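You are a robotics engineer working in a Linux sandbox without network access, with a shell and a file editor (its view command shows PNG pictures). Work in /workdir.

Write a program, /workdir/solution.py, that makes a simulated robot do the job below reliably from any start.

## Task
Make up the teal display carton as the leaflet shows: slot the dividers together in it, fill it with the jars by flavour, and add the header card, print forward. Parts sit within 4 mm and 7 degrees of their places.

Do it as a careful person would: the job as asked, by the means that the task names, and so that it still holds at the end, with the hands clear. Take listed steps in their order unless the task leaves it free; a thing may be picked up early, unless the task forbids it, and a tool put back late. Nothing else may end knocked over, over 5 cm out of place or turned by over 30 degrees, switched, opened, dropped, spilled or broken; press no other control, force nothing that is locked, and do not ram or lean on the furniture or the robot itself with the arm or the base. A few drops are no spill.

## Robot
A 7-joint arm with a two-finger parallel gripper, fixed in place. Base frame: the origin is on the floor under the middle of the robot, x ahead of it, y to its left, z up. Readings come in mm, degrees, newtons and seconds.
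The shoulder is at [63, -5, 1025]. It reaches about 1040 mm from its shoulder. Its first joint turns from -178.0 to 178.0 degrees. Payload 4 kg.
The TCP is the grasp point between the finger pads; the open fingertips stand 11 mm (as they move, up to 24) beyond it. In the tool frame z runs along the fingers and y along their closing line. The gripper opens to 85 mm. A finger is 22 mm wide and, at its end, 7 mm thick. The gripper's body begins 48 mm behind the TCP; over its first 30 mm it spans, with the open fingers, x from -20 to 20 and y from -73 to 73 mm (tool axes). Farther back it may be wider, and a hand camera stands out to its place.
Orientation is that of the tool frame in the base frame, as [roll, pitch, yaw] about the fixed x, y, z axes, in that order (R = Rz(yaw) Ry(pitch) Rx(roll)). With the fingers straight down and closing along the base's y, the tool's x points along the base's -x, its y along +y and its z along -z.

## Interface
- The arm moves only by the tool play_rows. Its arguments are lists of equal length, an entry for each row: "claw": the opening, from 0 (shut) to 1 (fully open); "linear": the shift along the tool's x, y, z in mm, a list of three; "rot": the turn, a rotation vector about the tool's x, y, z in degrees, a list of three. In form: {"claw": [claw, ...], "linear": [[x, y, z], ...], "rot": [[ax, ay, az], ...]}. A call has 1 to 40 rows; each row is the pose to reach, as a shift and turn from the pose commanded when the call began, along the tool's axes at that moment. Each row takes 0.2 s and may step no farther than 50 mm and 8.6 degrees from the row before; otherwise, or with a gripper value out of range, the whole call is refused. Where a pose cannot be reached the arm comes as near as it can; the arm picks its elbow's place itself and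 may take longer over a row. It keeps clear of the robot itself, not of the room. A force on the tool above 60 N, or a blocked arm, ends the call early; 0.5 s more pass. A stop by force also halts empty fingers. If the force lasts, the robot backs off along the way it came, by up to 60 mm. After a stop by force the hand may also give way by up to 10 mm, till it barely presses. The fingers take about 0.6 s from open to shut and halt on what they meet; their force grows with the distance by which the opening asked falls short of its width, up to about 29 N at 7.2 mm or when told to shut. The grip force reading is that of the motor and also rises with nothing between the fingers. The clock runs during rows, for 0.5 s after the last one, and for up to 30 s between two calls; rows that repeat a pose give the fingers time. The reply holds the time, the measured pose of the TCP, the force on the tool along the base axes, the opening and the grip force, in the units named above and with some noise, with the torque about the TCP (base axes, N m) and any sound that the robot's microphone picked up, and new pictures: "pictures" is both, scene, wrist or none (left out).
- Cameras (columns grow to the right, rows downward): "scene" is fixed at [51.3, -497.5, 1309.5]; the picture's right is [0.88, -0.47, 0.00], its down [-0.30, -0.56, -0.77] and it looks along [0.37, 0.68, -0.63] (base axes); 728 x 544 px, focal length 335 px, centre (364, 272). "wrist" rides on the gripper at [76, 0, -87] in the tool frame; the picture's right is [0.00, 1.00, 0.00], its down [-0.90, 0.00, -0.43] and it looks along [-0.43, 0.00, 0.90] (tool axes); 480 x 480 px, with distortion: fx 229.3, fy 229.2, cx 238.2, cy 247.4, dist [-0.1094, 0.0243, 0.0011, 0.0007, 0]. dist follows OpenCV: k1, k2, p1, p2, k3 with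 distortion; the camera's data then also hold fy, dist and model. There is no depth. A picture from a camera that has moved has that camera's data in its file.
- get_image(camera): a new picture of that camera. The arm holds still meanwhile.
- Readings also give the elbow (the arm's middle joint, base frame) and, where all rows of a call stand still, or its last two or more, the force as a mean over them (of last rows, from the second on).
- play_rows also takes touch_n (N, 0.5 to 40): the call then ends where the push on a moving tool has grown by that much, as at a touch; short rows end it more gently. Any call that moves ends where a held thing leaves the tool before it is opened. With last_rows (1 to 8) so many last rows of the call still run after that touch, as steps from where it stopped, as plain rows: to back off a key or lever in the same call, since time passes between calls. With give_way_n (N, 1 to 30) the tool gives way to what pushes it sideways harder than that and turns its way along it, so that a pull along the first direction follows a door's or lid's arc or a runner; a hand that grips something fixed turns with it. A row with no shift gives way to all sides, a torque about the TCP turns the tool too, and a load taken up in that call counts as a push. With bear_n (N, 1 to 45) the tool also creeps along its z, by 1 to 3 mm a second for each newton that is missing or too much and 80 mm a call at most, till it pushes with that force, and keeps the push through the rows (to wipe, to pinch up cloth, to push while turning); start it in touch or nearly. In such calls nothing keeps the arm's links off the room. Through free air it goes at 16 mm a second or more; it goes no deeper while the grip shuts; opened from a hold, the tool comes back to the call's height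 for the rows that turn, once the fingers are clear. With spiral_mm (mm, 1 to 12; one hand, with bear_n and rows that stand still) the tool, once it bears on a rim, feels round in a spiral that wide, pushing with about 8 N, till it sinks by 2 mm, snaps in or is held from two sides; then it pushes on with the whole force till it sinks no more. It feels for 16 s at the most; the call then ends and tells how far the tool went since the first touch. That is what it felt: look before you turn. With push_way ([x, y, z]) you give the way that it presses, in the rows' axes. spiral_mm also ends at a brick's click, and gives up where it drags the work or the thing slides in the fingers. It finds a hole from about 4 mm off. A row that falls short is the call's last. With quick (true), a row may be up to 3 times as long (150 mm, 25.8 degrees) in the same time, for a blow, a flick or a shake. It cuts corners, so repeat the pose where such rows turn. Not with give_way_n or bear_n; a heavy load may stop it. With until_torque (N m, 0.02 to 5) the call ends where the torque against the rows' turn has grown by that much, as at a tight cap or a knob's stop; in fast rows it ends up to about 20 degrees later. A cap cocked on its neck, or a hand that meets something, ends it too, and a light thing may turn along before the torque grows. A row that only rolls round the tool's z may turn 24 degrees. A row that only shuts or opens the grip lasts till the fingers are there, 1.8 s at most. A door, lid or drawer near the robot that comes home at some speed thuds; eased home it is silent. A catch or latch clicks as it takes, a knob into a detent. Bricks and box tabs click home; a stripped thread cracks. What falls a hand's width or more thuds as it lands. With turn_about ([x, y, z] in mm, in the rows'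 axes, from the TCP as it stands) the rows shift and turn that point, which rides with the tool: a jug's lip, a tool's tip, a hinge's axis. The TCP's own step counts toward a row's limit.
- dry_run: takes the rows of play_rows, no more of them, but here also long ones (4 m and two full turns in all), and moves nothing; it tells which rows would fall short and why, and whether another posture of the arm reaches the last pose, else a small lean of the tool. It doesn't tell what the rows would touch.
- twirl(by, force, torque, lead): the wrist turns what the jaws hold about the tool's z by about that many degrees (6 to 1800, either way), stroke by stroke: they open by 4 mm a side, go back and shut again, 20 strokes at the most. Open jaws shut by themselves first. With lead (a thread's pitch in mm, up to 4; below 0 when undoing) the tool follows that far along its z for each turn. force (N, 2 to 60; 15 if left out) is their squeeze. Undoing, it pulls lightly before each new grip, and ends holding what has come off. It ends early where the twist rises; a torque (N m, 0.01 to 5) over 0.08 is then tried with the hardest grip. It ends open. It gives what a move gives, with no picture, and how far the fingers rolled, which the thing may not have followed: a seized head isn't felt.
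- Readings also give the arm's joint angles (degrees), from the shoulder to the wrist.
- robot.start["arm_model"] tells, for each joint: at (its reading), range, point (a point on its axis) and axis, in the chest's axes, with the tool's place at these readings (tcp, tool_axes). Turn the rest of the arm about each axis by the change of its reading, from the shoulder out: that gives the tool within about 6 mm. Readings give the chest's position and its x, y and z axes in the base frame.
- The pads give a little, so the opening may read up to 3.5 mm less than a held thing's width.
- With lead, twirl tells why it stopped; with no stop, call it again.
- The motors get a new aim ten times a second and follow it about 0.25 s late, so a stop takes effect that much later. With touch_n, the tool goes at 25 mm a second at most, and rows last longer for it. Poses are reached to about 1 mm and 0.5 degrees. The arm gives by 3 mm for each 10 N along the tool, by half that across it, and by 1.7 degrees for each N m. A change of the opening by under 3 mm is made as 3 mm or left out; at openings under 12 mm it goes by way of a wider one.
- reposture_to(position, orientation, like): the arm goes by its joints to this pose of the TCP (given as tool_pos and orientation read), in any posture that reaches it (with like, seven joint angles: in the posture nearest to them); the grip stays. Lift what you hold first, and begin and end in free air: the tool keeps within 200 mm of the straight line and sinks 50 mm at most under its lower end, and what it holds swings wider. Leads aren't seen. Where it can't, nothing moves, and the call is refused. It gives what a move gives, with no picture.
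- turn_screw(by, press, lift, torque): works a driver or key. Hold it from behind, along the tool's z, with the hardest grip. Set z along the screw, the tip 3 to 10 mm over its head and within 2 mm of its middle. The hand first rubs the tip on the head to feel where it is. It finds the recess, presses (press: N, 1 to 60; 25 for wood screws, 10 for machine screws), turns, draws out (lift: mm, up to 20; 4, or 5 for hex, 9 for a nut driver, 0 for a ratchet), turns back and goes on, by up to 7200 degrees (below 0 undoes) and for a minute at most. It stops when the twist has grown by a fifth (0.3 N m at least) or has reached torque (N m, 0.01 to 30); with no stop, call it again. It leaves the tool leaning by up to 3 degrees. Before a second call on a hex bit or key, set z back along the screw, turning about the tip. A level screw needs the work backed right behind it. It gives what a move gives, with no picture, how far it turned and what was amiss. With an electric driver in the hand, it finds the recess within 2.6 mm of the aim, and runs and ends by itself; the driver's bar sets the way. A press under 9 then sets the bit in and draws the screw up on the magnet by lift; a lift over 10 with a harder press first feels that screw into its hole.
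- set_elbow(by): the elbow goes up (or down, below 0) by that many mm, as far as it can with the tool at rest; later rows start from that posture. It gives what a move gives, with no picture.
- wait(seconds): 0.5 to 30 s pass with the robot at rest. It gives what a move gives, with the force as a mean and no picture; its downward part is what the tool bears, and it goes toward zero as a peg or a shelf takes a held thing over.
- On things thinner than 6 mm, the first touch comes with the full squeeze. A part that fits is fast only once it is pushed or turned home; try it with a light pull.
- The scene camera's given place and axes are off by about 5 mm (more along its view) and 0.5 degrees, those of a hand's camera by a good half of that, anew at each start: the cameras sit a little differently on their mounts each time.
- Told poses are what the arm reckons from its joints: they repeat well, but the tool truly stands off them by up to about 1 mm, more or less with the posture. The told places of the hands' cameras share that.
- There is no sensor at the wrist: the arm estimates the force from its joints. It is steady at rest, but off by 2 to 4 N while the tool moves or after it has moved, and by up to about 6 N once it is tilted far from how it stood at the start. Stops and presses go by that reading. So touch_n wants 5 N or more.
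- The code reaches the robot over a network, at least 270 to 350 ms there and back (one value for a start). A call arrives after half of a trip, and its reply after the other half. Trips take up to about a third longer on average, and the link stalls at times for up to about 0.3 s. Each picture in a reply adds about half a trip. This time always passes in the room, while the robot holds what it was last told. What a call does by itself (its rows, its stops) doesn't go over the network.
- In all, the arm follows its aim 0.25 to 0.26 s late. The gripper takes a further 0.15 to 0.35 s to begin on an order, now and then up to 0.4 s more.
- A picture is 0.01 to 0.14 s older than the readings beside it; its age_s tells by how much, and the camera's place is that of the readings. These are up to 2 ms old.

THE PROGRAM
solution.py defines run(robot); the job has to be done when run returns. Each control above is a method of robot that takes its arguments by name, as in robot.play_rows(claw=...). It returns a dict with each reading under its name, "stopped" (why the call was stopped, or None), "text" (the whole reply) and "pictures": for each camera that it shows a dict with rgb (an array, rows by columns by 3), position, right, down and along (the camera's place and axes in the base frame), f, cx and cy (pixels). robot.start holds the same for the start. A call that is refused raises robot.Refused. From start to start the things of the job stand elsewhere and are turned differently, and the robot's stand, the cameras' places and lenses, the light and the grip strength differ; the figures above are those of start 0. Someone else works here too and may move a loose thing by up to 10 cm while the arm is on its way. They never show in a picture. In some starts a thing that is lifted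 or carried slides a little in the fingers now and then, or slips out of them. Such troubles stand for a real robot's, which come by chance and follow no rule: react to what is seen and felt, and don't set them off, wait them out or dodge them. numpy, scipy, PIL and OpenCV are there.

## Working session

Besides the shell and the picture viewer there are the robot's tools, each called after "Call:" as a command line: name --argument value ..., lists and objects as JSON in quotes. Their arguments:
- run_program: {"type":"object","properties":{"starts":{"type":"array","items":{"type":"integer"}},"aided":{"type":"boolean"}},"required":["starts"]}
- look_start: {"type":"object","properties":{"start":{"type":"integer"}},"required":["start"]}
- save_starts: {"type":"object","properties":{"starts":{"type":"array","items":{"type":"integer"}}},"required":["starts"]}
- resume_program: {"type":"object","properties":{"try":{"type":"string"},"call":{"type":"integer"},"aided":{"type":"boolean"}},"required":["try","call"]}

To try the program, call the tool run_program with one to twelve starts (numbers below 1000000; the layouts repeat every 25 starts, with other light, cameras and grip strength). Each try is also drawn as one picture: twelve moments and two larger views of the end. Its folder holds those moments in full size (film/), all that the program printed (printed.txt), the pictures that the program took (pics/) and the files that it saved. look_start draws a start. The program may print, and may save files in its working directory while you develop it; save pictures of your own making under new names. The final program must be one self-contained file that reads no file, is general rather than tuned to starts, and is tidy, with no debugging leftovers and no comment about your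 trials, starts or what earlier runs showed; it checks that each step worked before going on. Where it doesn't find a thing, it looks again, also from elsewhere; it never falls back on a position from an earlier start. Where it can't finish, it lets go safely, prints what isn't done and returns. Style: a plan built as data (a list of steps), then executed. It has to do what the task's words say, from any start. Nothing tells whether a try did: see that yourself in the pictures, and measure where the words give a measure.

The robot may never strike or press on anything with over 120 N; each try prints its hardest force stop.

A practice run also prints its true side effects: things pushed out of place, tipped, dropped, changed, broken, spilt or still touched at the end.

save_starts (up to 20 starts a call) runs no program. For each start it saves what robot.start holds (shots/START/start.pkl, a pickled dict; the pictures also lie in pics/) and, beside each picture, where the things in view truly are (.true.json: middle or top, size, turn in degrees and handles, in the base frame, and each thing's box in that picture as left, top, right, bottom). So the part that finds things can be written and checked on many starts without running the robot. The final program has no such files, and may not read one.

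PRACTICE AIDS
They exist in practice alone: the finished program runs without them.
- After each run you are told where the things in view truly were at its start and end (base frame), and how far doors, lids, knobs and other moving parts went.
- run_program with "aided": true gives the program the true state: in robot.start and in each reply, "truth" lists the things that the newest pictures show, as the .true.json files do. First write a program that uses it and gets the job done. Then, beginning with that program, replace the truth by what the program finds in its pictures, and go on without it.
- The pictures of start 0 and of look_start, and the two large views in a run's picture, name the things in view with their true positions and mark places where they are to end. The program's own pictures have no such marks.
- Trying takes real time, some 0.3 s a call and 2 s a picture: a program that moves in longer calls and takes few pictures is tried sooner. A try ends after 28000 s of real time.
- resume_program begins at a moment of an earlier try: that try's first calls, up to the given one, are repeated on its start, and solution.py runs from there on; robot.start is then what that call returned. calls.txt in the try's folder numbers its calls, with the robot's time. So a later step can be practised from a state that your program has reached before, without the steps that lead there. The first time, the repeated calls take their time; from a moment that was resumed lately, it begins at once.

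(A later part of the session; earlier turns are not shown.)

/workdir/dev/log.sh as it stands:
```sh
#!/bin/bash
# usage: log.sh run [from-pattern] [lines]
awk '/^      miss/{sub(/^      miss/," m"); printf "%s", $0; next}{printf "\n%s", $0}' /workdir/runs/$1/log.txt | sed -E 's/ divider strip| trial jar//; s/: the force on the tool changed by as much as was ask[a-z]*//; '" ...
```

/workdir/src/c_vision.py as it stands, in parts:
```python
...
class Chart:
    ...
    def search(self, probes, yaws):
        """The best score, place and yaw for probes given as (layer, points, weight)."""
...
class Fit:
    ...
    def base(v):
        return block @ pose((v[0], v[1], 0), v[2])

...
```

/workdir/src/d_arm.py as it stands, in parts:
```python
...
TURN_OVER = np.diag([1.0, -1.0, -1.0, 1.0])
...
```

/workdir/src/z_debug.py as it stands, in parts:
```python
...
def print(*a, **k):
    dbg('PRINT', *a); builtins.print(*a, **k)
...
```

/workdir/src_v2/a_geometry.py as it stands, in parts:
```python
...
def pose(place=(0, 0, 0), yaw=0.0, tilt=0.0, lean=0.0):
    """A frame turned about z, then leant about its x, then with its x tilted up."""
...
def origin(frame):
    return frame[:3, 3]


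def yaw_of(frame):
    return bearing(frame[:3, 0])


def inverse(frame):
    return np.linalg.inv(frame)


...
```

```bash
cd /workdir && W=150 dev/log.sh 018_start101 "slot in the back brown" 150
```

```text
===== slot in the back brown divider
  #14 play_ 15 P t50 [678 145.9 879.3] F [1.6 -0.4 -0.1] op 14.80   m [-0.41 0.38 0.19] [0.13 0.01 -0.1]
sight_block <769.8 -7.3 739.6|-166.0 -0.0 0.0> moved <-0.4 0.3 0.0|-0.3 -0.0 0.0> [0.74 0.71 0.87 0.84 0.94] [-0.12 -0.08 0.05 0.08 0.4] [0.14 0 -0.09
  #15 set_e 0  t54 [678.8 144.5 879.4] F [-0.1 0.1 -1.6] op 14.80  
  #16 play_ 15 P t57 [748.5 71.7 833.5] F [-0.6 -0.4 0.5] op 14.80   m [-0.22 -0.32 -0.09] [-0.06 -0.1 -0.05]
sight_block <769.9 -7.4 739.6|-166.0 -0.0 0.0> moved <-0.0 0.2 0.0|-0.0 -0.0 0.0> [0.8 0.8 0.92 0.91 0.94] [-0.27 -0.14 0.12 0.21 0.51] [0.34 0.21 -0.
  #17 play_ 13 T t61 [749.3 71.4 791.9] F [-0.1 0.4 0.4] op 14.80   m [0.25 -0.75 -0.66] [0.13 0 -0.06]
  #18 play_ 2  t63 [749.4 71.8 792.5] F [1.6 1.3 0.3] op 3.20  
      TRUE brown (759.0, 32.0, 771.0) -166.00 0 m [0.46 -0.24 0.05] [0.1 -0.1 -0.05]
grasp brown card 3.20
  #19 play_ 5  t65 [749 71.8 824.8] F [0.2 -0.1 -1.5] op 0.00 stopped in row 5: the held thing left the tool; the commanded pose is  
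      TRUE brown (748.0, 72.0, 771.0) -166.00 0
      TRUE white (769.0, -8.0, 771.0) -166.00 0 m [0.17 -0.06 0.26] [-0.2 -0.1 -0.02]
PRINT Could not slot in the back brown divider: the brown card has slipped out of the fingers
  #20 play_ 16 P t69 [459.6 -140.6 1089.9] F [0.2 0.8 -0.7] op 0.00   m [0.12 -0.03 0.27] [0.25 0 0.21]
fit_carton [0.24 0.22 -0 0.07] [129] [167]
fit_carton [0.24 0.22 -0 0.13] [130] [167]
note_carton <620.0 -197.3 739.6|-143.9 -0.0 0.0> 0.78
  #21 play_ 9 P t73 [476.6 77.8 1089.2] F [1.1 0.3 0.1] op 0.00   m [-0.11 -0.18 -0.42] [-0.06 0.1 -0.09]
  #22 play_ 11 P t76 [355.7 -121.9 1089.7] F [0.3 0.6 -1] op 0.00   m [-0.01 0.09 0.09] [0.19 -0 -0.11]
note_block <770.7 -7.5 739.6|-165.8 -0.0 0.0> 0 0.58 0.59
note_jars -1 l [ 372. -235.] l [520.  45.] g [ 398. -147.] g [ 304. -179.] o [478. -43.] o [ 486. -301.] l [ 576. -385.] g [578.  95.] o [718. 179.]
  #23 play_ 15 P t82 [679.9 144.9 878.7] F [-0.8 -1.1 -0.8] op 14.80   m [-0.11 -0.16 -0.72] [-0.26 -0.19 0.05]
find_card [0.71]
  #24 play_ 4 P t84 [679.9 144.9 878.8] F [-0.8 -1.1 -0.8] op 14.80   m [-0.06 0.15 -0.64] [-0.26 -0.19 0.05]
sight_block <769.6 -7.9 739.6|-166.0 -0.0 0.0> moved <1.1 0.1 0.0|-0.3 -0.0 0.0> [0.71 0.87 0.89 0.82 0.74] [-0.15 0.07 0.24 0.17 0.11] [-0.05 -0 0.04
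  #25 play_ 15 P t89 [748.4 71.4 833.4] F [-0.6 0.6 -1.4] op 14.80   m [0.09 0.02 -0.22] [0.17 -0.1 0.01]
sight_block <769.9 -8.0 739.6|-166.0 -0.0 0.0> moved <-0.2 0.2 0.0|0.0 -0.0 0.0> [0.78 0.92 0.92 0.89 0.8] [-0.13 -0.01 0.16 0.44 0.21] [0.19 0 -0.38 
  #26 play_ 13 T t93 [748.4 71.5 792.2] F [0.9 1.2 1.2] op 14.80   m [-0.03 0.14 -0.32] [0.04 0 -0.03]
  #27 play_ 2  t95 [748.4 71.6 792.6] F [0.9 1.3 1.4] op 3.20   m [0.05 0.21 0.14] [0.03 0 -0.03]
grasp brown card 3.20
  #28 play_ 5  t97 [748.6 70.4 825.5] F [0.3 1.1 -1.1] op 2.90  
      TRUE brown (748.0, 71.0, 804.0) -166.00 0
      TRUE white (779.0, -48.0, 771.0) -166.00 0
      TRUE header card (788.0, -85.0, 821.0) -166.00 3 m [0.06 -0.75 0.98] [0.1 0.1 0.01]
  #29 play_ 24 P t102 [633.9 -218.2 862.8] F [0.4 0.5 0.7] op 2.90  
      TRUE brown (633.0, -218.0, 841.0) -144.00 0 m [0.34 -0.62 0.16] [0.18 -0 -0.13]
HELD brown <635.0 -217.3 840.8|-144.0 -0.0 -0.2>
fit_carton [-0.05 0.17 0 -0.02] [103] [105]
fit_carton [-0.05 0.17 0 -0.02] [103] [105]
sight_carton <620.1 -197.4 739.6|-143.9 -0.0 0.0> moved <-0.1 0.2 0.0|-0.0 -0.0 0.0> 0.98
  #30 play_ 20 T t108 [630.9 -214.5 840.5] F [-0.8 0.6 1.8] op 2.90 stopped in row 20 
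      TRUE brown (631.0, -214.0, 819.0) -144.00 1 m [1.24 -0.2 9.82] [0.19 -0 -0.11]
squared -0.10
  #31 play_ 4 P t110 [630.9 -214.2 849.5] F [0.6 0.6 -0.9] op 2.90  
      TRUE brown (631.0, -214.0, 828.0) -144.00 0 m [0.04 0.24 -1.12] [-0 -0 0]
fit_card -0.00 0.05 [17] [32]
fit_carton [-0.43 0.42 0 0.02] [100] [102]
fit_carton [-0.43 0.42 0 0.02] [100] [102]
sight_carton <620.7 -197.4 739.6|-143.9 -0.0 0.0> moved <-0.4 0.4 0.0|0.0 -0.0 0.0> 0.98
  #32 play_ 40 T t119 [636.5 -219.1 845.3] F [-0.3 0.3 1.8] op 3.20  
      TRUE brown (635.0, -220.0, 824.0) -144.00 3 m [-0.55 -0.6 0.12] [-0.29 -0.22 0.18]
  #33 play_ 38 TP t127 [638.8 -214.3 839] F [-0.1 0.7 0.1] op 2.90  
      TRUE display carton (622.0, -196.0, 767.0) -144.00 0
      TRUE brown (637.0, -215.0, 818.0) -144.00 2 m [0.08 0.22 -1] [-0.29 0.08 0.18]
fed -0.60
fit_carton [0.07 0.07 0 -0.04] [51] [99]
fit_carton [-1.98 0.06 0 -0.06] [86] [100]
sight_carton <622.4 -196.3 739.6|-143.9 -0.0 0.0> moved <-2.0 0.1 0.0|-0.1 -0.0 0.0> 0.86
  #34 play_ 40 T t136 [636.5 -214.7 836.2] F [0.5 -0.8 0] op 2.90  
      TRUE display carton (621.0, -196.0, 767.0) -144.00 0
      TRUE brown (636.0, -215.0, 815.0) -145.00 0 m [0.18 0.12 -0.81] [-0.18 -0.03 0.22]
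  #35 play_ 29 T t143 [635.1 -218 831] F [-0.1 0.1 -1] op 2.90  
      TRUE display carton (621.0, -197.0, 767.0) -144.00 0
      TRUE brown (635.0, -218.0, 810.0) -144.00 1 m [-0.94 -0.53 -0.39] [-0.12 0.1 -0.17]
fed -1.70
  #36 play_ 12 T t146 [636.1 -217.2 790.9] F [-0.5 -0.5 1.6] op 2.90 stopped in row 12 
      TRUE brown (636.0, -217.0, 769.0) -144.00 0 m [0.72 -0.47 3.84] [-0.22 0.3 -0.17]
slot_in short 0.40
  #37 play_ 2  t148 [635.9 -217 790.1] F [0 -0.3 -0.3] op 14.80   m [-0.14 0.28 -0.79] [-0 -0.5 -0]
  #38 play_ 11 P t151 [635.6 -217.3 880.5] F [0.3 -0.6 -0.1] op 14.80   m [-0.48 0.16 -0.18] [-0 -0.4 -0]
fit_card 0.18 -0.06 [28] [56]
===== slot in the front brown divider
  #39 set_e 0  t154 [635.7 -217.5 880.8] F [0.7 0.7 -0.6] op 14.80  
  #40 play_ 15 P t158 [687.5 105.6 879.8] F [1 1.1 -1] op 14.80   m [-1.11 -1.19 1.26] [0.41 0.21 0.17]
sight_block <768.6 -8.3 739.6|-165.9 -0.0 0.0> moved <1.3 -0.0 0.0|0.1 -0.0 0.0> [0.74 0.92 1 0.81] [-0.31 0.19 0.28 -0.42] [-0.08 -0.01 -0.01 1.92]
  #41 play_ 15 P t162 [756.3 31.5 834.2] F [-0.3 0.3 -0.4] op 14.80   m [-1.04 0.67 0.72] [0.24 -0.1 0.1]
sight_block <770.0 -8.3 739.6|-166.0 -0.0 0.0> moved <-1.3 0.3 0.0|-0.1 -0.0 0.0> [0.78 0.92 0.92 0.88] [-0.23 0.08 0.14 0.68] [0.18 0.15 -0.21 2.39]
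  #42 play_ 13 T t166 [757.8 31.4 792.3] F [1.1 0.2 -0.8] op 14.80   m [-0.98 0.31 -0.1] [0.01 -0.3 0.17]
  #43 play_ 2  t168 [757.9 31.4 792.6] F [1.1 0.1 -0.6] op 3.20   m [-0.65 0.22 0.21] [0.01 -0.24 0.14]
grasp brown card 3.20
  #44 play_ 5  t170 [758.5 31.4 825.2] F [-0.5 -0.9 -0.7] op 2.90  
      TRUE brown (759.0, 32.0, 803.0) -166.00 0
      TRUE header card (788.0, -84.0, 821.0) -166.00 3 m [-0.2 0.26 0.71] [0.32 -0.1 0.2]
  #45 play_ 20 P t175 [601.2 -171.4 863] F [0.2 -0.1 -1.3] op 2.90  
      TRUE brown (602.0, -171.0, 841.0) -144.00 0 m [-0.05 0.1 0.41] [-0.03 0.2 -0.26]
HELD brown <603.0 -170.1 841.0|-144.2 0.2 0.0>
fit_carton [0.89 0.61 0 -0.11] [107] [109]
fit_carton [0.89 0.62 0 -0.11] [107] [109]
sight_carton <622.0 -197.3 739.6|-144.0 -0.0 0.0> moved <0.9 0.6 0.0|-0.1 -0.0 0.0> 0.98
  #46 play_ 19 T t180 [598.6 -168.8 840.7] F [-0.3 -0.9 1.7] op 2.90 stopped in row 18 
      TRUE brown (599.0, -168.0, 819.0) -144.00 0 m [1.43 -0.16 10] [-0.02 0 -0.15]
squared 0.10
  #47 play_ 3 P t181 [597.8 -168.3 850] F [-0.4 0 -0.1] op 2.90  
      TRUE brown (599.0, -168.0, 828.0) -144.00 0 m [-0.44 0.87 -0.65] [-0 0.2 0]
fit_card -0.19 0.02 [18] [34]
fit_carton [-0.09 -0.03 0 -0.01] [104] [106]
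fit_carton [-0.09 -0.03 0 -0.01] [104] [106]
sight_carton <622.1 -197.3 739.6|-144.1 -0.0 0.0> moved <-0.1 -0.0 0.0|-0.0 -0.0 0.0> 0.98
  #48 play_ 40 T t190 [603.3 -172.5 844.6] F [-0.4 -0.2 -0.7] op 2.90  
      TRUE display carton (622.0, -198.0, 767.0) -144.00 0
      TRUE brown (637.0, -218.0, 769.0) -144.00 0
      TRUE brown (603.0, -173.0, 823.0) -144.00 3 m [-0.36 0.25 -0.85] [-0.08 -0.12 0.26]
  #49 play_ 38 TP t199 [605.6 -169.2 839.5] F [0.3 0.2 0.2] op 2.90  
      TRUE display carton (623.0, -196.0, 767.0) -144.00 0
      TRUE brown (637.0, -216.0, 769.0) -144.00 0
      TRUE brown (605.0, -169.0, 818.0) -144.00 3 m [-0.55 -0.13 -0.72] [-0.08 -0.12 0.26]
fed 1.50
fit_carton [0.05 -0.13 0 0.05] [46] [103]
fit_carton [-2.09 -0.14 0 0.02] [78] [103]
sight_carton <623.7 -195.9 739.6|-144.0 -0.0 0.0> moved <-2.1 -0.1 0.0|0.0 -0.0 0.0> 0.76
  #50 play_ 40 T t208 [602.5 -169.3 837.9] F [1 -1.3 2.6] op 3.20  
      TRUE display carton (621.0, -195.0, 767.0) -145.00 0
      TRUE brown (636.0, -215.0, 769.0) -145.00 0
      TRUE brown (603.0, -169.0, 816.0) -144.00 2 m [-0.68 0.24 0.75] [-0.17 -0.03 0.33]
  #51 play_ 29 T t214 [603.1 -170 832.7] F [1.2 1.4 3] op 3.20  
      TRUE display carton (620.0, -195.0, 767.0) -145.00 0
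      TRUE brown (635.0, -216.0, 769.0) -145.00 0
      TRUE brown (603.0, -169.0, 811.0) -144.00 5 m [1.38 0.55 0.83] [0.18 0.4 -0.16]
fed 4.30
slot_in short 42.00
  #52 play_ 4  t216 [602.2 -171 861] F [-0.1 -0.1 -0.8] op 2.90  
      TRUE display carton (621.0, -196.0, 767.0) -145.00 0
      TRUE brown (603.0, -170.0, 839.0) -144.00 5 m [-0.42 0.16 -0.86] [0.14 0.02 -0.13]
PRINT Could not slot in the front brown divider: the brown card did not go in
  #53 play_ 8 P t219 [602.2 -170.7 862.6] F [0.4 0.7 -0.8] op 2.90  
      TRUE brown (603.0, -170.0, 841.0) -144.00 5 m [-0.25 0.51 -0.07] [0.18 0.1 -0.16]
HELD brown <604.0 -169.3 840.5|-144.2 0.1 -0.2>
fit_carton [1.61 -1.62 0 -1.04] [106] [107]
fit_carton [1.61 -1.63 0 -1.05] [106] [107]
sight_carton <621.4 -195.5 739.6|-145.1 -0.0 0.0> moved <1.6 -1.6 0.0|-1.0 -0.0 0.0> 0.99
  #54 play_ 19 T t224 [598.4 -166.5 833] F [-1.1 0.2 5] op 2.90  
      TRUE display carton (622.0, -193.0, 767.0) -146.00 0
      TRUE brown (637.0, -214.0, 769.0) -146.00 0
      TRUE brown (599.0, -166.0, 811.0) -145.00 5 m [0.37 -0.01 2.27] [-0.11 0.4 -0.12]
squared -7.70
  #55 play_ 4 P t225 [598.1 -166.6 848.3] F [0.3 0.4 0.7] op 2.90  
      TRUE brown (599.0, -166.0, 826.0) -145.00 5 m [-0.31 0.08 -0.53] [0.02 -0.08 0]
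PRINT Could not slot in the front brown divider: the brown card sits askew in the fingers
  #56 play_ 20 P t231 [757.3 31.1 830.8] F [0.7 0 -0.8] op 2.90  
      TRUE brown (758.0, 31.0, 809.0) -166.00 5 m [-0.64 0.26 0.19] [-0.07 0 0.2]
HELD brown <759.6 31.6 808.7|-165.8 0.0 0.1>
  #57 play_ 20 T t236 [759.5 25.6 808.7] F [-0.6 0.1 -0.1] op 2.90 stopped in row 20 
      TRUE brown (760.0, 26.0, 787.0) -166.00 0 m [1.42 0.39 9.9] [-0.07 -0.8 0.2]
squared 0.00
  #58 play_ 3 P t237 [759.1 25.7 818.7] F [0.5 -1.9 -1.5] op 2.90  
      TRUE brown (760.0, 26.0, 797.0) -166.00 1 m [-0.36 0.19 0.05] [0.2 0.7 0]
fit_card 0.13 0.19 [15] [34]
  #59 play_ 40 T t247 [762.8 31.3 814.2] F [0.2 0.9 0.9] op 2.90  
      TRUE white (770.0, -8.0, 771.0) -166.00 0
```

```bash
cd /workdir/dev && cat lib.py | head -40 && cat > w1.py <<'E'
from lib import *
import re,glob
def load(run):
    out=[]; f=open(f'/workdir/runs/{run}/replies.pkl','rb')
    while True:
        try: out.append(pickle.load(f))
        except Exception: return out
def H(r):
    h=pose(r['tool_pos']); h[:3,:3]=Rotation.from_euler('xyz',r['orientation'],degrees=True).as_matrix(); return h@TURN_OVER
def P(s):
    v=list(map(float,re.split('[ |]',s))); return pose(v[:3],*v[3:])
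for d in sorted(sum((glob.glob(f'/workdir/runs/{a}*') for a in sys.argv[1:]),[])):
    run=d.split('/')[-1]
    try: L=open(d+'/log.txt').read().splitlines()
    except: continue
    R=load(run); n=0; held=None; feds=[]; carts=[]
    for l in L:
        m=re.match(r'  #(\d+)',l)
        if m: n=int(m[1])
        if l.startswith('HELD'):
            held=inverse(H(R[n][2]))@P(re.search('<(.*)>',l)[1])@pose(-25*Z) if 'brown' in l else None; feds=[]; carts=[]
        if l.startswith('sight_carton'): carts.append(P(re.search('<(.*?)>',l)[1]))
        if l.startswith('fed'): feds.append((n,float(l.split()[1])))
        if l.startswith('slot_in short') and held is not None and carts and feds:
            short=float(l.split()[-1])
            if len(feds)==2:
                k=feds[0][0]; a=H(R[k][2])@held; base=pose(origin(a),yaw_of(a))
                rel=[origin(inverse(base)@H(R[j][2])@held)[0] for j in range(k+1,feds[1][0]+1)]
                mv=(origin(carts[-1])-origin(carts[-2]))@base[:3,:3]
                print(run,'JAM' if short>3 else 'ok ',[f for _,f in feds],np.round(rel,2),'carton moved',mv[:2].round(1),round(yaw_of(carts[-1])-yaw_of(carts[-2]),2))
            else: print(run,'JAM1',feds)
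E
python3 w1.py 015 016 017 018
```

```text
import glob,pickle,json,time,sys
for f in sorted(glob.glob('/workdir/src/[a-z]_*.py')): exec(compile(open(f).read(),f,'exec'))
np.set_printoptions(suppress=True,precision=2,linewidth=220)
def truth(s):
    t=json.load(open(f'/workdir/shots/{s%25}/pics/000_scene.true.json'))['things']
    carton=pose(t[0]['centre'][:2]+[740],t[0]['yaw']); block=pose(t[2]['centre'][:2]+[740],t[2]['yaw'])
    return carton,block,[(x['name'].split()[0],np.array(x['centre'][:2]+[824.])) for x in t if 'jar' in x['name']]
def diff(a,b):
    d=inverse(a)@b; return np.r_[origin(d),yaw_of(d)]
def pk(f):
    d=pickle.load(open(f,'rb')); return View(d['pictures']['wrist'],d['last']['opening'])
017_start15 ok  [0.1, 0.0] [1.36 0.66] carton moved [-1.9 -0.5] 0.0
017_start15 ok  [-0.7, 0.1] [1.05 1.2 ] carton moved [-2.4 -0.6] 0.2
017_start16 ok  [0.2, -0.1] [0.24 1.43] carton moved [-2.6 -0.9] 0.0
017_start16 ok  [0.0, -0.9] [0.82 1.5 ] carton moved [-3.3 -0.5] 0.0
017_start17 ok  [0.3, 1.1] [0.5  1.04] carton moved [-2.8 -0.9] 0.0
017_start17 ok  [-0.6, 0.5] [0.97 1.02] carton moved [-1.7  0.3] 0.0
017_start18 ok  [0.0, 1.7] [0.82 1.09] carton moved [-2.2 -0.1] -0.1
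017_start18 JAM1 [(37, 7.0)]
017_start18 ok  [-0.9, -2.0] [0.43 1.25] carton moved [-2.3  0.3] -0.1
017_start19 ok  [-0.7, -0.4] [-0.03  0.75] carton moved [-1.8 -0.1] -0.2
017_start19 ok  [-0.4, -0.9] [-0.52  0.86] carton moved [-2.6 -2.8] -0.2
017_start20 ok  [0.6, 0.0] [0.45 0.47] carton moved [-3.2 -0.8] -0.1
017_start20 ok  [-0.2, -0.2] [0.3 1.3] carton moved [-1.9  0.3] 0.0
017_start22 ok  [0.6, 0.0] [-0.63  0.9 ] carton moved [-2.3 -0.1] -0.2
017_start22 ok  [-2.0, -1.4] [1.26 2.08] carton moved [-3.5 -0.2] -0.3
017_start23 ok  [0.8, 1.3] [0.49 0.88] carton moved [-2.6  0.2] -0.1
017_start23 ok  [0.4, 1.7] [-0.06  0.41] carton moved [-1.9  0. ] -0.1
017_start6 ok  [-0.7, -0.8] [0.75 1.9 ] carton moved [-1.5 -0.3] 0.2
017_start6 ok  [-0.2, -0.8] [0.12 0.99] carton moved [-2.7 -0.8] 0.1
017_start8 ok  [-0.9, -0.8] [-0.13  0.69] carton moved [-2.5 -0. ] 0.2
017_start8 ok  [-0.9, 1.0] [ 0.25 -0.08] carton moved [-2.5  0.3] 0.0
018_start100 ok  [-1.1, 0.5] [0.43 1.13] carton moved [-2.2 -0.6] 0.0
018_start100 JAM1 [(38, 6.0)]
018_start100 ok  [-0.4, -1.0] [0.72 1.04] carton moved [-1.8 -0.1] -0.2
018_start101 ok  [-0.6, -1.7] [0.37 2.22] carton moved [-2.   0.1] 0.0
018_start101 JAM [1.5, 4.3] [ 1.   -0.06] carton moved [-2.1 -0.2] 0.1
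018_start101 JAM [0.4, 3.0] [1.35 0.43] carton moved [-3.6 -0.2] -0.8
018_start102 ok  [-0.4, -0.4] [0.88 1.19] carton moved [-2.  -0.6] -0.2
018_start102 ok  [0.8, 0.7] [0.4  1.26] carton moved [-3.  -0.3] -0.1
018_start103 ok  [-1.7, -0.4] [0.91 1.52] carton moved [-2.2  0.3] 0.1
018_start103 ok  [-0.4, -0.3] [0.63 1.24] carton moved [-2.2 -0.1] 0.1
018_start104 ok  [0.4, 1.7] [0.72 1.33] carton moved [-2.7 -0.6] 0.1
018_start104 ok  [-1.5, -1.6] [0.83 0.7 ] carton moved [-3.3 -0.1] -0.2
018_start105 JAM1 [(24, 5.8)]
018_start105 ok  [-0.8, -0.7] [0.78 1.94] carton moved [-3.1  0. ] 0.0
018_start105 ok  [1.0, 1.0] [0.75 1.21] carton moved [-3.   0.7] 0.1
018_start21 ok  [-0.9, 0.5] [0.41 1.48] carton moved [-2.9 -0.2] -0.2
018_start21 ok  [0.3, 0.2] [-0.09  0.58] carton moved [-3.4  0.6] -0.3
018_start24 ok  [-2.2, 0.6] [0.65 1.37] carton moved [-2.4 -0.1] 0.4
018_start24 ok  [-0.5, 0.1] [0.08 1.3 ] carton moved [-3.1 -0.4] -0.1
```

```bash
cd /workdir && for r in "017_start18 #33" "018_start100 #34" "018_start105 #20"; do set -- $r; W=150 dev/log.sh $1 "$2 " 34 | grep -v fit_carton; echo; done
```

```text
  #33 play_ 20 P t135 [616 -214.1 861.1] F [1.1 0.7 -0.1] op 2.90  
      TRUE brown (618.0, -213.0, 841.0) -147.00 0 m [-0.65 -0.13 -0.13] [-0.17 -0 0.22]
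HELD brown <617.4 -213.3 840.2|-147.1 0.0 0.2>
sight_carton <635.1 -240.9 739.4|-147.3 -0.0 0.0> moved <0.6 0.5 0.0|0.0 -0.0 0.0> 0.99
  #34 play_ 19 T t140 [613.9 -210.8 839.1] F [0.6 0.3 2.2] op 2.90 stopped in row 19 
      TRUE brown (616.0, -209.0, 819.0) -147.00 0 m [1.17 -0.25 9.73] [-0.17 -0 0.22]
squared -0.21
  #35 play_ 4 P t141 [613.9 -210.8 848.9] F [1.8 0.3 0.5] op 2.90  
      TRUE brown (616.0, -209.0, 828.0) -147.00 0 m [-0.05 0 -0.4] [-0 -0 -0]
fit_card 0.08 0.03 [24] [36]
sight_carton <635.2 -240.9 739.4|-147.3 -0.0 0.0> moved <-0.1 0.1 0.0|-0.0 -0.0 0.0> 0.99
  #36 play_ 40 T t150 [619.2 -213.7 843.8] F [1 2 2.2] op 2.90  
      TRUE brown (650.0, -259.0, 769.0) -147.00 0
      TRUE brown (620.0, -213.0, 823.0) -147.00 3 m [0.84 0.71 -0.08] [0.3 -0.52 -0.06]
  #37 play_ 38 TP t159 [620.2 -211.7 841] F [-1.6 -0.1 6.9] op 2.90  
      TRUE display carton (637.0, -237.0, 769.0) -147.00 1
      TRUE brown (651.0, -258.0, 771.0) -147.00 1
      TRUE brown (621.0, -211.0, 821.0) -148.00 1 m [-1.09 0.16 2.46] [-0.01 -0.52 -0.16]
fed 7.00
slot_in short 51.90
  #38 play_ 3  t160 [621.8 -211.1 858] F [1 0.7 0.8] op 2.90  
      TRUE display carton (637.0, -237.0, 767.0) -147.00 0
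      TRUE brown (651.0, -258.0, 769.0) -147.00 0
      TRUE brown (622.0, -211.0, 838.0) -148.00 2 m [0.6 -0.23 -1.23] [0.09 0.18 -0.13]
PRINT Could not slot in the front brown divider: the brown card did not go in
  #39 play_ 8 P t163 [616.6 -214.6 860.4] F [-0.2 0.1 1.7] op 2.90  
      TRUE brown (618.0, -213.0, 840.0) -147.00 2 m [-0.03 -0.34 -0.7] [-0.01 0.2 -0.06]
HELD brown <617.9 -213.8 839.7|-147.4 0.2 0.0>

  #34 play_ 18 P t134 [588 -169.8 861.1] F [0.3 1.4 0.1] op 2.90  
      TRUE brown (589.0, -168.0, 840.0) -135.00 0 m [-0.52 -0.13 -0.54] [0.01 -0 0.07]
HELD brown <589.3 -168.6 839.5|-135.3 -0.0 0.0>
sight_carton <611.9 -191.5 739.1|-135.2 -0.0 0.0> moved <0.5 -0.1 0.0|0.2 -0.0 0.0> 0.99
  #35 play_ 19 T t138 [584.7 -167.1 839.2] F [-2.2 1 2.5] op 2.90 stopped in row 19 
      TRUE brown (586.0, -165.0, 819.0) -135.00 0 m [0.9 -0.53 9.46] [0.09 -0 -0.11]
squared -0.50
  #36 play_ 4 P t140 [584.5 -166.7 848.8] F [-1.6 0.5 -0.5] op 2.90  
      TRUE brown (585.0, -165.0, 828.0) -135.00 0 m [0.03 0.42 -0.91] [-0.1 -0 -0]
fit_card 0.47 -0.11 [32] [32]
sight_carton <611.8 -191.4 739.1|-135.2 -0.0 0.0> moved <-0.1 -0.1 0.0|-0.0 -0.0 0.0> 0.99
  #37 play_ 40 T t149 [589.8 -168.1 844.1] F [-1 0 5.8] op 2.90  
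      TRUE display carton (612.0, -189.0, 767.0) -135.00 0
      TRUE brown (630.0, -206.0, 769.0) -135.00 0
      TRUE brown (590.0, -167.0, 824.0) -135.00 3 m [0.62 0.74 0.12] [0.01 -0.22 0.29]
  #38 play_ 38 TP t158 [591.2 -165.5 840.4] F [-4 0 6.1] op 2.90  
      TRUE display carton (613.0, -187.0, 767.0) -135.00 0
      TRUE brown (631.0, -204.0, 770.0) -135.00 0
      TRUE brown (591.0, -165.0, 820.0) -135.00 1 m [-0.47 -0.09 1.71] [-0.2 -0.32 0.09]
fed 6.00
slot_in short 51.20
  #39 play_ 3  t159 [591.2 -164.5 859.3] F [-1.7 3.4 0] op 2.90  
      TRUE brown (631.0, -204.0, 769.0) -135.00 0
      TRUE brown (591.0, -164.0, 839.0) -135.00 1 m [0.22 0.63 -0.57] [-0.06 0.14 0.07]
PRINT Could not slot in the front brown divider: the brown card did not go in
  #40 play_ 8 P t162 [587.4 -169.2 860.9] F [-1.8 2.6 0.6] op 2.90  
      TRUE brown (588.0, -168.0, 840.0) -135.00 3 m [0.01 -0.04 -0.3] [-0.08 0.1 0.19]
HELD brown <589.0 -168.3 839.8|-135.0 0.1 0.1>

  #20 play_ 35 P t74 [642.4 343.9 862.4] F [-1.1 0.9 0.2] op 2.90  
      TRUE brown (642.0, 344.0, 842.0) 136.00 0 m [0.07 -0.81 0.7] [0.2 -0 -0.15]
HELD brown <642.7 343.8 840.4|135.9 0.0 -0.2>
sight_carton <624.3 326.2 738.7|-44.0 -0.0 0.0> moved <-1.0 -1.7 -0.0|-0.1 -0.0 0.0> 0.89
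  #21 play_ 19 T t78 [644.9 347.3 839.6] F [-0.8 0.6 2.3] op 2.90 stopped in row 19 
      TRUE brown (644.0, 347.0, 819.0) 136.00 0 m [0.44 0.54 9.9] [0.2 -0.1 -0.16]
squared -0.10
  #22 play_ 4 P t80 [644.7 346.9 848.9] F [-1 0.6 0] op 2.90  
      TRUE brown (644.0, 347.0, 828.0) 136.00 0 m [0.13 -0.43 -0.8] [0 0.1 0.1]
fit_card 0.09 -0.16 [26] [34]
sight_carton <624.4 326.3 738.7|-44.0 -0.0 0.0> moved <0.0 0.2 -0.0|0.0 -0.0 0.0> 0.88
  #23 play_ 40 T t89 [640.8 341.5 844.7] F [-1.1 1.7 3.1] op 2.90  
      TRUE display carton (621.0, 325.0, 767.0) -45.00 0
      TRUE brown (639.0, 342.0, 824.0) 136.00 4 m [-0.49 -0.52 0.43] [-0.41 -0.12 0.04]
  #24 play_ 38 TP t98 [644.3 341.2 841.5] F [-4.3 2.5 6] op 2.90  
      TRUE display carton (624.0, 324.0, 770.0) -45.00 2
      TRUE brown (643.0, 342.0, 821.0) 136.00 2 m [-1.89 0 2.36] [-0.12 -0.52 0.14]
fed 5.80
slot_in short 51.90
  #25 play_ 3  t99 [645.2 340.4 858.7] F [-1.9 1.4 -0.5] op 2.90  
      TRUE display carton (623.0, 325.0, 767.0) -45.00 0
      TRUE brown (644.0, 341.0, 838.0) 136.00 2 m [-0.13 0.05 -0.93] [-0.2 0.28 0.11]
PRINT Could not slot in the back brown divider: the brown card did not go in
  #26 play_ 8 P t102 [641 343.7 860.7] F [-0.8 0.7 0.7] op 2.90  
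      TRUE brown (641.0, 343.0, 840.0) 136.00 1 m [0.12 -0.5 -0.9] [-0 0.1 0.04]
HELD brown <641.1 343.5 838.8|136.0 0.1 0.0>
sight_carton <624.5 324.0 738.7|-44.6 -0.0 0.0> moved <1.7 -1.5 -0.0|-0.6 -0.0 0.0> 0.85
  #27 play_ 18 T t106 [645.2 343.7 839.4] F [-0.3 1.5 2.9] op 2.90 stopped in row 18 
```

```bash
cd /workdir && grep -H squared runs/01[4-8]*/log.txt | awk '$2>1 || $2<-1' | head -40; grep -h PRINT runs/01[4-8]*/log.txt | sed -E 's/(orange|lemon|guava|back|front|middle|left|right) //g' | sort | uniq -c | sort -rn
```

```text
runs/014_start11/log.txt:squared -7.79
runs/014_start11/log.txt:squared -7.99
runs/014_start14/log.txt:squared 5.60
runs/014_start2/log.txt:squared -1.28
runs/014_start6/log.txt:squared -1.40
runs/014_start6/log.txt:squared -1.91
runs/014_start6/log.txt:squared 1.90
runs/014_start9/log.txt:squared -1.10
runs/014_start9/log.txt:squared -1.45
runs/015_start11/log.txt:squared -7.80
runs/015_start15/log.txt:squared -8.30
runs/015_start5/log.txt:squared 4.60
runs/015_start5/log.txt:squared -8.60
runs/015_start6/log.txt:squared -2.00
runs/015_start6/log.txt:squared -7.60
runs/015_start9/log.txt:squared -8.30
runs/016_start6/log.txt:squared -1.30
runs/016_start6/log.txt:squared -1.40
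runs/017_start16/log.txt:squared 3.60
runs/017_start17/log.txt:squared 5.20
runs/017_start20/log.txt:squared 6.44
runs/017_start23/log.txt:squared -1.10
runs/017_start23/log.txt:squared 15.78
runs/018_start101/log.txt:squared -7.70
runs/018_start101/log.txt:squared -2.21
runs/018_start101/log.txt:squared -8.20
runs/018_start101/log.txt:squared 3.61
runs/018_start101/log.txt:squared -7.51
runs/018_start101/log.txt:squared -8.41
runs/018_start101/log.txt:squared 3.50
runs/018_start102/log.txt:squared 5.30
     24 PRINT Could not put the jar in the row: the jar has slipped out of the fingers
     16 PRINT The display is made up.
     14 PRINT Could not slot in the brown divider: the brown card is not where it was
     10 PRINT Could not slot in the brown divider: the brown card did not go in
      6 PRINT Could not put the jar in the row: the fingers did not shut on the jar
      5 PRINT Could not put the jar in the row: the fallen jar is not where it was
      4 PRINT Not done: put the jar in the row; put the jar in the row; put the jar in the row; put the jar in the row; put the jar in the row; put the jar in the row; put the jar in the row; put the jar in the row; put the jar in the row; check the jars; bring the header's slot within reach; add the header card, print forward; put the carton back; check the display
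      4 PRINT Could not slot in the white divider: the white card is out of reach
      4 PRINT Could not slot in the brown divider: the brown card sits askew in the fingers
      4 PRINT Could not put the jar in the row: the hand did not get where it should
      4 PRINT Could not check the display: the carton is not where it should be
      4 PRINT Could not add the header card, print forward: the carton is not where it was
      3 PRINT Could not put the jar in the row: the jar is not where it was
      3 PRINT Could not put the jar in the row: the carton is not where it was
      2 PRINT Not done: slot in the brown divider; slot in the brown divider; bring the header within reach; slot in the white divider; set the header aside to make room for the hand; slot in the white divider; put the jar in the row; put the jar in the row; put the jar in the row; put the jar in the row; put the jar in the row; put the jar in the row; put the jar in the row; put the jar in the row; put the jar in the row; check the jars; bring the header's slot within reach; add the header card, print forward; put the carton back; check the display
      2 PRINT Not done: put the jar in the row; put the jar in the row; put the jar in the row; put the jar in the row; put the jar in the row; put the jar in the row; put the jar in the row; put the jar in the row; check the jars; bring the header's slot within reach; add the header card, print forward; put the carton back; check the display
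      2 PRINT Could not slot in the brown divider: the brown card has slipped out of the fingers
      2 PRINT Could not put the jar in the row: some jars are not in sight
      2 PRINT Could not add the header card, print forward: there is nothing under the header card
      2 PRINT Could not add the header card, print forward: the header card did not go in
      1 PRINT c0 ------ c14 ++++-+ c28 ++++-+ l22 ++-+-+ l30 ++-+-+
      1 PRINT c0 -+-+-- c14 -+-+-+ c28 ++-+++ l22 ++---+ l30 ++---+
      1 PRINT c0 +----- c14 ++-+-+ c28 +-++++ l22 ++-+-+ l30 ++++-+
      1 PRINT Not done: slot in the brown divider; bring the header within reach; slot in the white divider; set the header aside to make room for the hand; slot in the white divider; put the jar in the row; put the jar in the row; put the jar in the row; put the jar in the row; put the jar in the row; put the jar in the row; put the jar in the row; put the jar in the row; put the jar in the row; check the jars; bring the header's slot within reach; add the header card, print forward; put the carton back; check the display
      1 PRINT Not done: put the jar in the row; put the jar in the row; put the jar in the row; put the jar in the row; put the jar in the row; put the jar in the row; check the jars; bring the header's slot within reach; add the header card, print forward; put the carton back; check the display
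      1 PRINT Not done: put the jar in the row; put the jar in the row; put the jar in the row; put the jar in the row; put the jar in the row; check the jars; bring the header's slot within reach; add the header card, print forward; put the carton back; check the display
      1 PRINT Not done: put the jar in the row; put the jar in the row; put the jar in the row; check the jars; bring the header's slot within reach; add the header card, print forward; put the carton back; check the display
      1 PRINT Could not slot in the white divider: the white card did not go in
      1 PRINT Could not set the header aside to make room for the hand: the header card did not go in
      1 PRINT Could not put the carton back: the jar is not where it was
      1 PRINT Could not find the cards and the jars: the cards are not in sight
      1 PRINT Could not find the cards and the jars: some jars are not in sight
```

```bash
cd /workdir && for r in "017_start23 15.78" "017_start20 6.44" "017_start17 5.20" "018_start102 5.30" "017_start16 3.60"; do set -- $r; echo "## $r"; W=150 dev/log.sh $1 "=====" 2000 | grep -v "fit_carton\|sight_\|lemon\|orange\|guava" | grep -B9 -A6 "squared $2" | cut -c1-130; done
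```

```text
## 017_start23 15.78
      TRUE header card (828.0, 30.0, 821.0) -137.00 2 m [-0.45 -0.49 -0.61] [-0.03 0.07 0.26]
grasp header card 3.10
  #80 play_ 5  t324 [824.9 25.5 915.4] F [0.7 2.9 0.9] op 2.90  
      TRUE header card (828.0, 30.0, 838.0) -137.00 0 m [-0.36 0.03 0.07] [0.05 -0.3 -0.09]
  #81 play_ 17 P t328 [712.1 144.3 920.4] F [1 1 -0.2] op 2.90  
      TRUE header card (715.0, 148.0, 843.0) -137.00 0 m [0.12 -0.17 -0.2] [-0.05 0.01 -0.09]
HELD header <716.3 148.2 857.8|-137.3 0.0 0.0>
  #82 play_ 19 T t332 [715.9 140.4 914.3] F [0.6 0.7 1.2] op 2.90 stopped in row 12 
      TRUE header card (719.0, 144.0, 837.0) -137.00 0 m [12.37 0.39 22.62] [-0.15 -0.29 -0.09]
squared 15.78
  #83 play_ 3 P t333 [715.5 140 923.2] F [0.6 2.1 -0.1] op 2.90  
      TRUE header card (719.0, 144.0, 846.0) -137.00 0 m [-1.02 -0.02 -0.7] [0.1 0 -0]
  #84 play_ 40 T t342 [724.2 155.6 918] F [1.7 2.1 0.1] op 2.90  
      TRUE header card (721.0, 153.0, 841.0) -137.00 7 m [-0.48 -0.1 -0.89] [0.17 0.11 0.19]
  #85 play_ 40 T t351 [724.5 155.3 913.7] F [2.3 1.9 1.2] op 2.90  
      TRUE header card (721.0, 153.0, 836.0) -137.00 7 m [-0.03 -0.52 0.22] [0.3 0.11 -0]
## 017_start20 6.44
grasp header card 3.30
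  #61 play_ 7  t245 [824.4 -50.6 915.5] F [1.2 0.8 -1.1] op 2.90  
      TRUE white (811.0, -13.0, 771.0) -154.00 0
      TRUE header card (828.0, -50.0, 854.0) -154.00 0 m [-0.2 0.14 -0.34] [-0.25 -0 0.09]
  #62 play_ 17 P t249 [753.3 97.8 921] F [-1.1 0.1 -1.3] op 2.90  
      TRUE header card (758.0, 99.0, 853.0) -154.00 1 m [-0.14 0.69 0.01] [-0.15 0.15 0.09]
HELD header <758.2 100.0 858.2|-153.9 0.1 0.2>
  #63 play_ 19 T t254 [756.5 91.7 905.5] F [-0.7 0.6 2.1] op 2.90 stopped in row 15 
      TRUE header card (761.0, 92.0, 837.0) -154.00 0 m [7.79 -0.2 14.48] [-0.15 0.35 0.09]
squared 6.44
  #64 play_ 3 P t255 [756.4 92 915.2] F [-0.8 1.2 -0.9] op 2.90  
      TRUE header card (761.0, 93.0, 847.0) -154.00 0 m [-0.1 0.31 -0.28] [0 -0.2 -0]
  #65 play_ 40 T t264 [768.7 102.6 909.9] F [-0.6 0.8 -0.1] op 2.90  
      TRUE header card (766.0, 100.0, 842.0) -154.00 5 m [-0.13 0.48 -0.2] [0.1 -0.26 -0]
  #66 play_ 40 TP t273 [767.5 103.9 904.8] F [-0.9 0.6 -0.2] op 2.90  
      TRUE header card (765.0, 102.0, 837.0) -154.00 5 m [-0.49 -0.08 0.27] [-0 -0.26 -0]
## 017_start17 5.20
  #33 play_ 2  t131 [735.2 162.3 792.3] F [-1 -0.4 2.3] op 2.90   m [-0.42 0.01 -0.26] [-0.1 -0.18 0.06]
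grasp brown card 2.90
  #34 play_ 5  t133 [735.7 162.8 824.2] F [-0.9 -0.7 -2] op 2.90  
      TRUE brown (737.0, 164.0, 803.0) -144.00 0 m [0.09 0.26 -0.63] [-0.27 -0.2 0.2]
  #35 play_ 18 P t137 [569.5 -3.2 862.4] F [-1.9 -0.4 0.7] op 2.90  
      TRUE brown (570.0, -2.0, 841.0) -124.00 0 m [0.28 -0 0.06] [0.09 0 -0.1]
HELD brown <570.6 -1.5 841.0|-124.1 0.0 -0.1>
  #36 play_ 20 T t142 [565.3 -1.6 845.5] F [-1.7 0.9 1.9] op 2.90 stopped in row 17 
      TRUE brown (566.0, 0.0, 819.0) -125.00 0 m [1.7 -0.43 15.1] [0.08 0.1 -0.18]
squared 5.20
  #37 play_ 3 P t143 [564.7 -1.2 854.8] F [-1.3 0 -2.1] op 2.90  
      TRUE brown (565.0, 0.0, 828.0) -125.00 0 m [-0.1 0.72 -0.69] [-0 -0.1 0]
fit_card 0.06 -0.08 [34] [34]
  #38 play_ 40 T t152 [571.1 -2.4 849.7] F [-1.5 0.7 -1.6] op 2.90  
      TRUE brown (618.0, -33.0, 769.0) -124.00 0
      TRUE brown (571.0, -2.0, 823.0) -124.00 3 m [-0.01 0.29 -0.54] [0.1 -0.22 0.05]
## 018_start102 5.30
      TRUE header card (746.0, -4.0, 821.0) -158.00 0 m [3.49 -0.26 8.09] [0.15 -0.09 -0.13]
slot_in short 5.30
  #71 play_ 4  t292 [739.5 -6.4 922.6] F [-0.2 2.7 -1.3] op 2.90  
      TRUE header card (745.0, -4.0, 854.0) -158.00 0 m [-1.01 0.37 -0.04] [-0.1 0 -0]
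PRINT Could not set the header aside to make room for the hand: the header card did not go in
  #72 play_ 4 P t293 [739.4 -6.3 922.2] F [-0.2 2.7 -1.3] op 2.90  
      TRUE header card (745.0, -4.0, 853.0) -158.00 0 m [-0.87 0.24 -0.52] [0.15 -0.09 -0.13]
HELD header <743.2 -4.5 858.0|-158.2 -0.1 -0.2>
  #73 play_ 19 T t298 [742.2 -12 906.3] F [-0.7 -1.4 2] op 2.90 stopped in row 16  m [5.35 -0.09 14.33] [-0.18 0.01 0.06]
squared 5.30
  #74 play_ 3 P t299 [742 -12 915.6] F [-0.2 1.2 -0.3] op 2.90  
      TRUE header card (748.0, -10.0, 846.0) -158.00 0 m [-0.42 0.08 -0.59] [0 0 0]
  #75 play_ 40 T t308 [754.9 -0.5 910.5] F [-1.1 1.5 1.1] op 2.90  
      TRUE header card (753.0, -1.0, 841.0) -158.00 7 m [-0.07 -0.14 -0.37] [-0.18 0.11 0.06]
  #76 play_ 40 T t317 [754.9 0.3 905.4] F [-0.7 -1.7 -1.4] op 2.90  
      TRUE header card (753.0, -1.0, 836.0) -158.00 7 m [0.32 0.6 -0.06] [-0.08 0.01 0.06]
## 017_start16 3.60
      TRUE white (770.0, 26.0, 804.0) -167.00 0
      TRUE header card (787.0, -51.0, 821.0) -167.00 3 m [-0.25 0.01 -0.2] [0.2 0 0.01]
  #49 play_ 24 P t207 [633.7 -171.9 861.1] F [-0.6 -0.7 0.4] op 2.80  
      TRUE white (637.0, -174.0, 837.0) 135.00 1 m [-0.34 -0.06 -0.06] [-0.28 -0.1 0.13]
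HELD white <635.1 -173.4 840.4|135.3 -0.1 0.3>
  #50 play_ 21 T t212 [622.1 -169.9 842.8] F [-0.5 0.4 1] op 2.80 stopped in row 19 
      TRUE display carton (620.0, -195.0, 767.0) -135.00 0
      TRUE brown (638.0, -212.0, 769.0) -135.00 0
      TRUE white (625.0, -172.0, 819.0) 135.00 0 m [1.6 0.67 13.51] [-0.21 -0.2 -0.09]
squared 3.60
  #51 play_ 3 P t213 [621.4 -170.1 852.1] F [0.3 1.1 -0.5] op 2.80  
      TRUE white (624.0, -172.0, 829.0) 135.00 1 m [-0.44 -0.64 -0.65] [-0 0 -0]
fit_card 0.27 -0.01 [36] [36]
  #52 play_ 19 TP t218 [638 -176.1 842.1] F [-0.4 0.6 0.7] op 2.80  
      TRUE display carton (621.0, -196.0, 767.0) -135.00 0
      TRUE brown (639.0, -214.0, 769.0) -135.00 0
```

```bash
cd /workdir && python3 - <<'E'
import glob,re,numpy as np
np.set_printoptions(suppress=True,linewidth=200)
for d in sorted(glob.glob('runs/01[78]*')):
    Q=np.array([list(map(float,m.split())) for m in re.findall(r' q \[([^\]]*)\]',open(d+'/log.txt').read())])
    print(d[5:],len(Q),Q.min(0),Q.max(0),np.percentile(np.abs(Q[:,2]),[50,90]))
E
grep -l "did not get where" runs/018*/log.txt
```

```text
017_start15 176 [ -69.  -27.  -40.   39.  -48.   23. -112.] [ 69.  67.  74. 138.  41.  86. 127.] [18. 37.]
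017_start16 182 [ -68.   -9.  -23.   36.  -30.   28. -100.] [ 54.  65.  57. 123.  20.  94. 107.] [10. 22.]
017_start17 106 [-24. -24. -29.  33. -42.  28. -96.] [ 74.  69.  67. 123.  37.  83. 122.] [14.  28.5]
017_start18 132 [-60.  -6. -40.  33. -20.  22. -87.] [ 47.  71.  46. 113.  26.  84.  97.] [15. 38.]
017_start19 178 [-72.  -4. -57.  28. -37.  28. -92.] [ 38.  74.  61. 113.  22.  99.  90.] [18.  35.3]
017_start20 193 [ -59.  -11.  -36.   32.  -32.   27. -101.] [ 57.  69.  60. 125.  20.  93. 110.] [11. 25.]
017_start21 40 [ -37.  -48.   -2.   73.  -41.   26. -116.] [175.  50. 126. 121.  84.  83. 119.] [40.5 71. ]
017_start22 187 [-61. -26. -31.  35. -42.  22. -96.] [ 69.  69.  70. 139.  39.  87. 121.] [13. 28.]
017_start23 196 [ -63.  -21.  -49.   39.  -36.   21. -120.] [ 80.  71.  71. 135.  39.  91. 113.] [22.  45.5]
017_start24 42 [-34. -31.  -7.  79. -44.  29. -94.] [ 65.  52.  71. 124.  46.  84. 125.] [34.  61.9]
017_start6 182 [ -61.  -13.  -51.   38.  -52.   27. -100.] [ 50.  70.  63. 128.  26.  85. 112.] [16.  39.9]
017_start8 192 [ 13.   1. -85.  27. -40.  18. -97.] [120.  81.  64. 114.  83.  89.  92.] [16. 62.]
018_start100 101 [-62. -11. -45.  19. -37.  24. -99.] [ 45.  76.  77. 118.  18.  84. 109.] [15. 45.]
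018_start101 141 [-51. -16. -46.  19. -25.  37. -99.] [ 62.  72.  68. 117.  42. 100. 105.] [14. 42.]
018_start102 142 [ -47.  -82.   -7.   25.  -63.   28. -140.] [176.  72. 164. 120. 109. 118. 117.] [  9.5 101.9]
018_start103 138 [-52.  -3. -50.  26. -26.  25. -90.] [ 43.  66.  64. 119.  40.  91.  96.] [18.  41.3]
018_start104 195 [ -71.  -13.  -60.   25. -109.  -37. -102.] [ 74.  79.  75. 143.  47.  89. 138.] [18. 58.]
018_start105 188 [-12.   0. -47.  21. -41.  24. -95.] [106.  70.  72. 110.  45. 107.  96.] [11.5 34.6]
018_start21 139 [-173.  -69. -171.   39.  -64.   25. -135.] [ 76.  98.  82. 121.  55.  84. 119.] [ 24.  132.2]
018_start24 100 [-46. -27. -44.  40. -45.  28. -94.] [ 65.  69.  70. 123.  41.  83. 125.] [27.5 41.2]
runs/018_start102/log.txt
```

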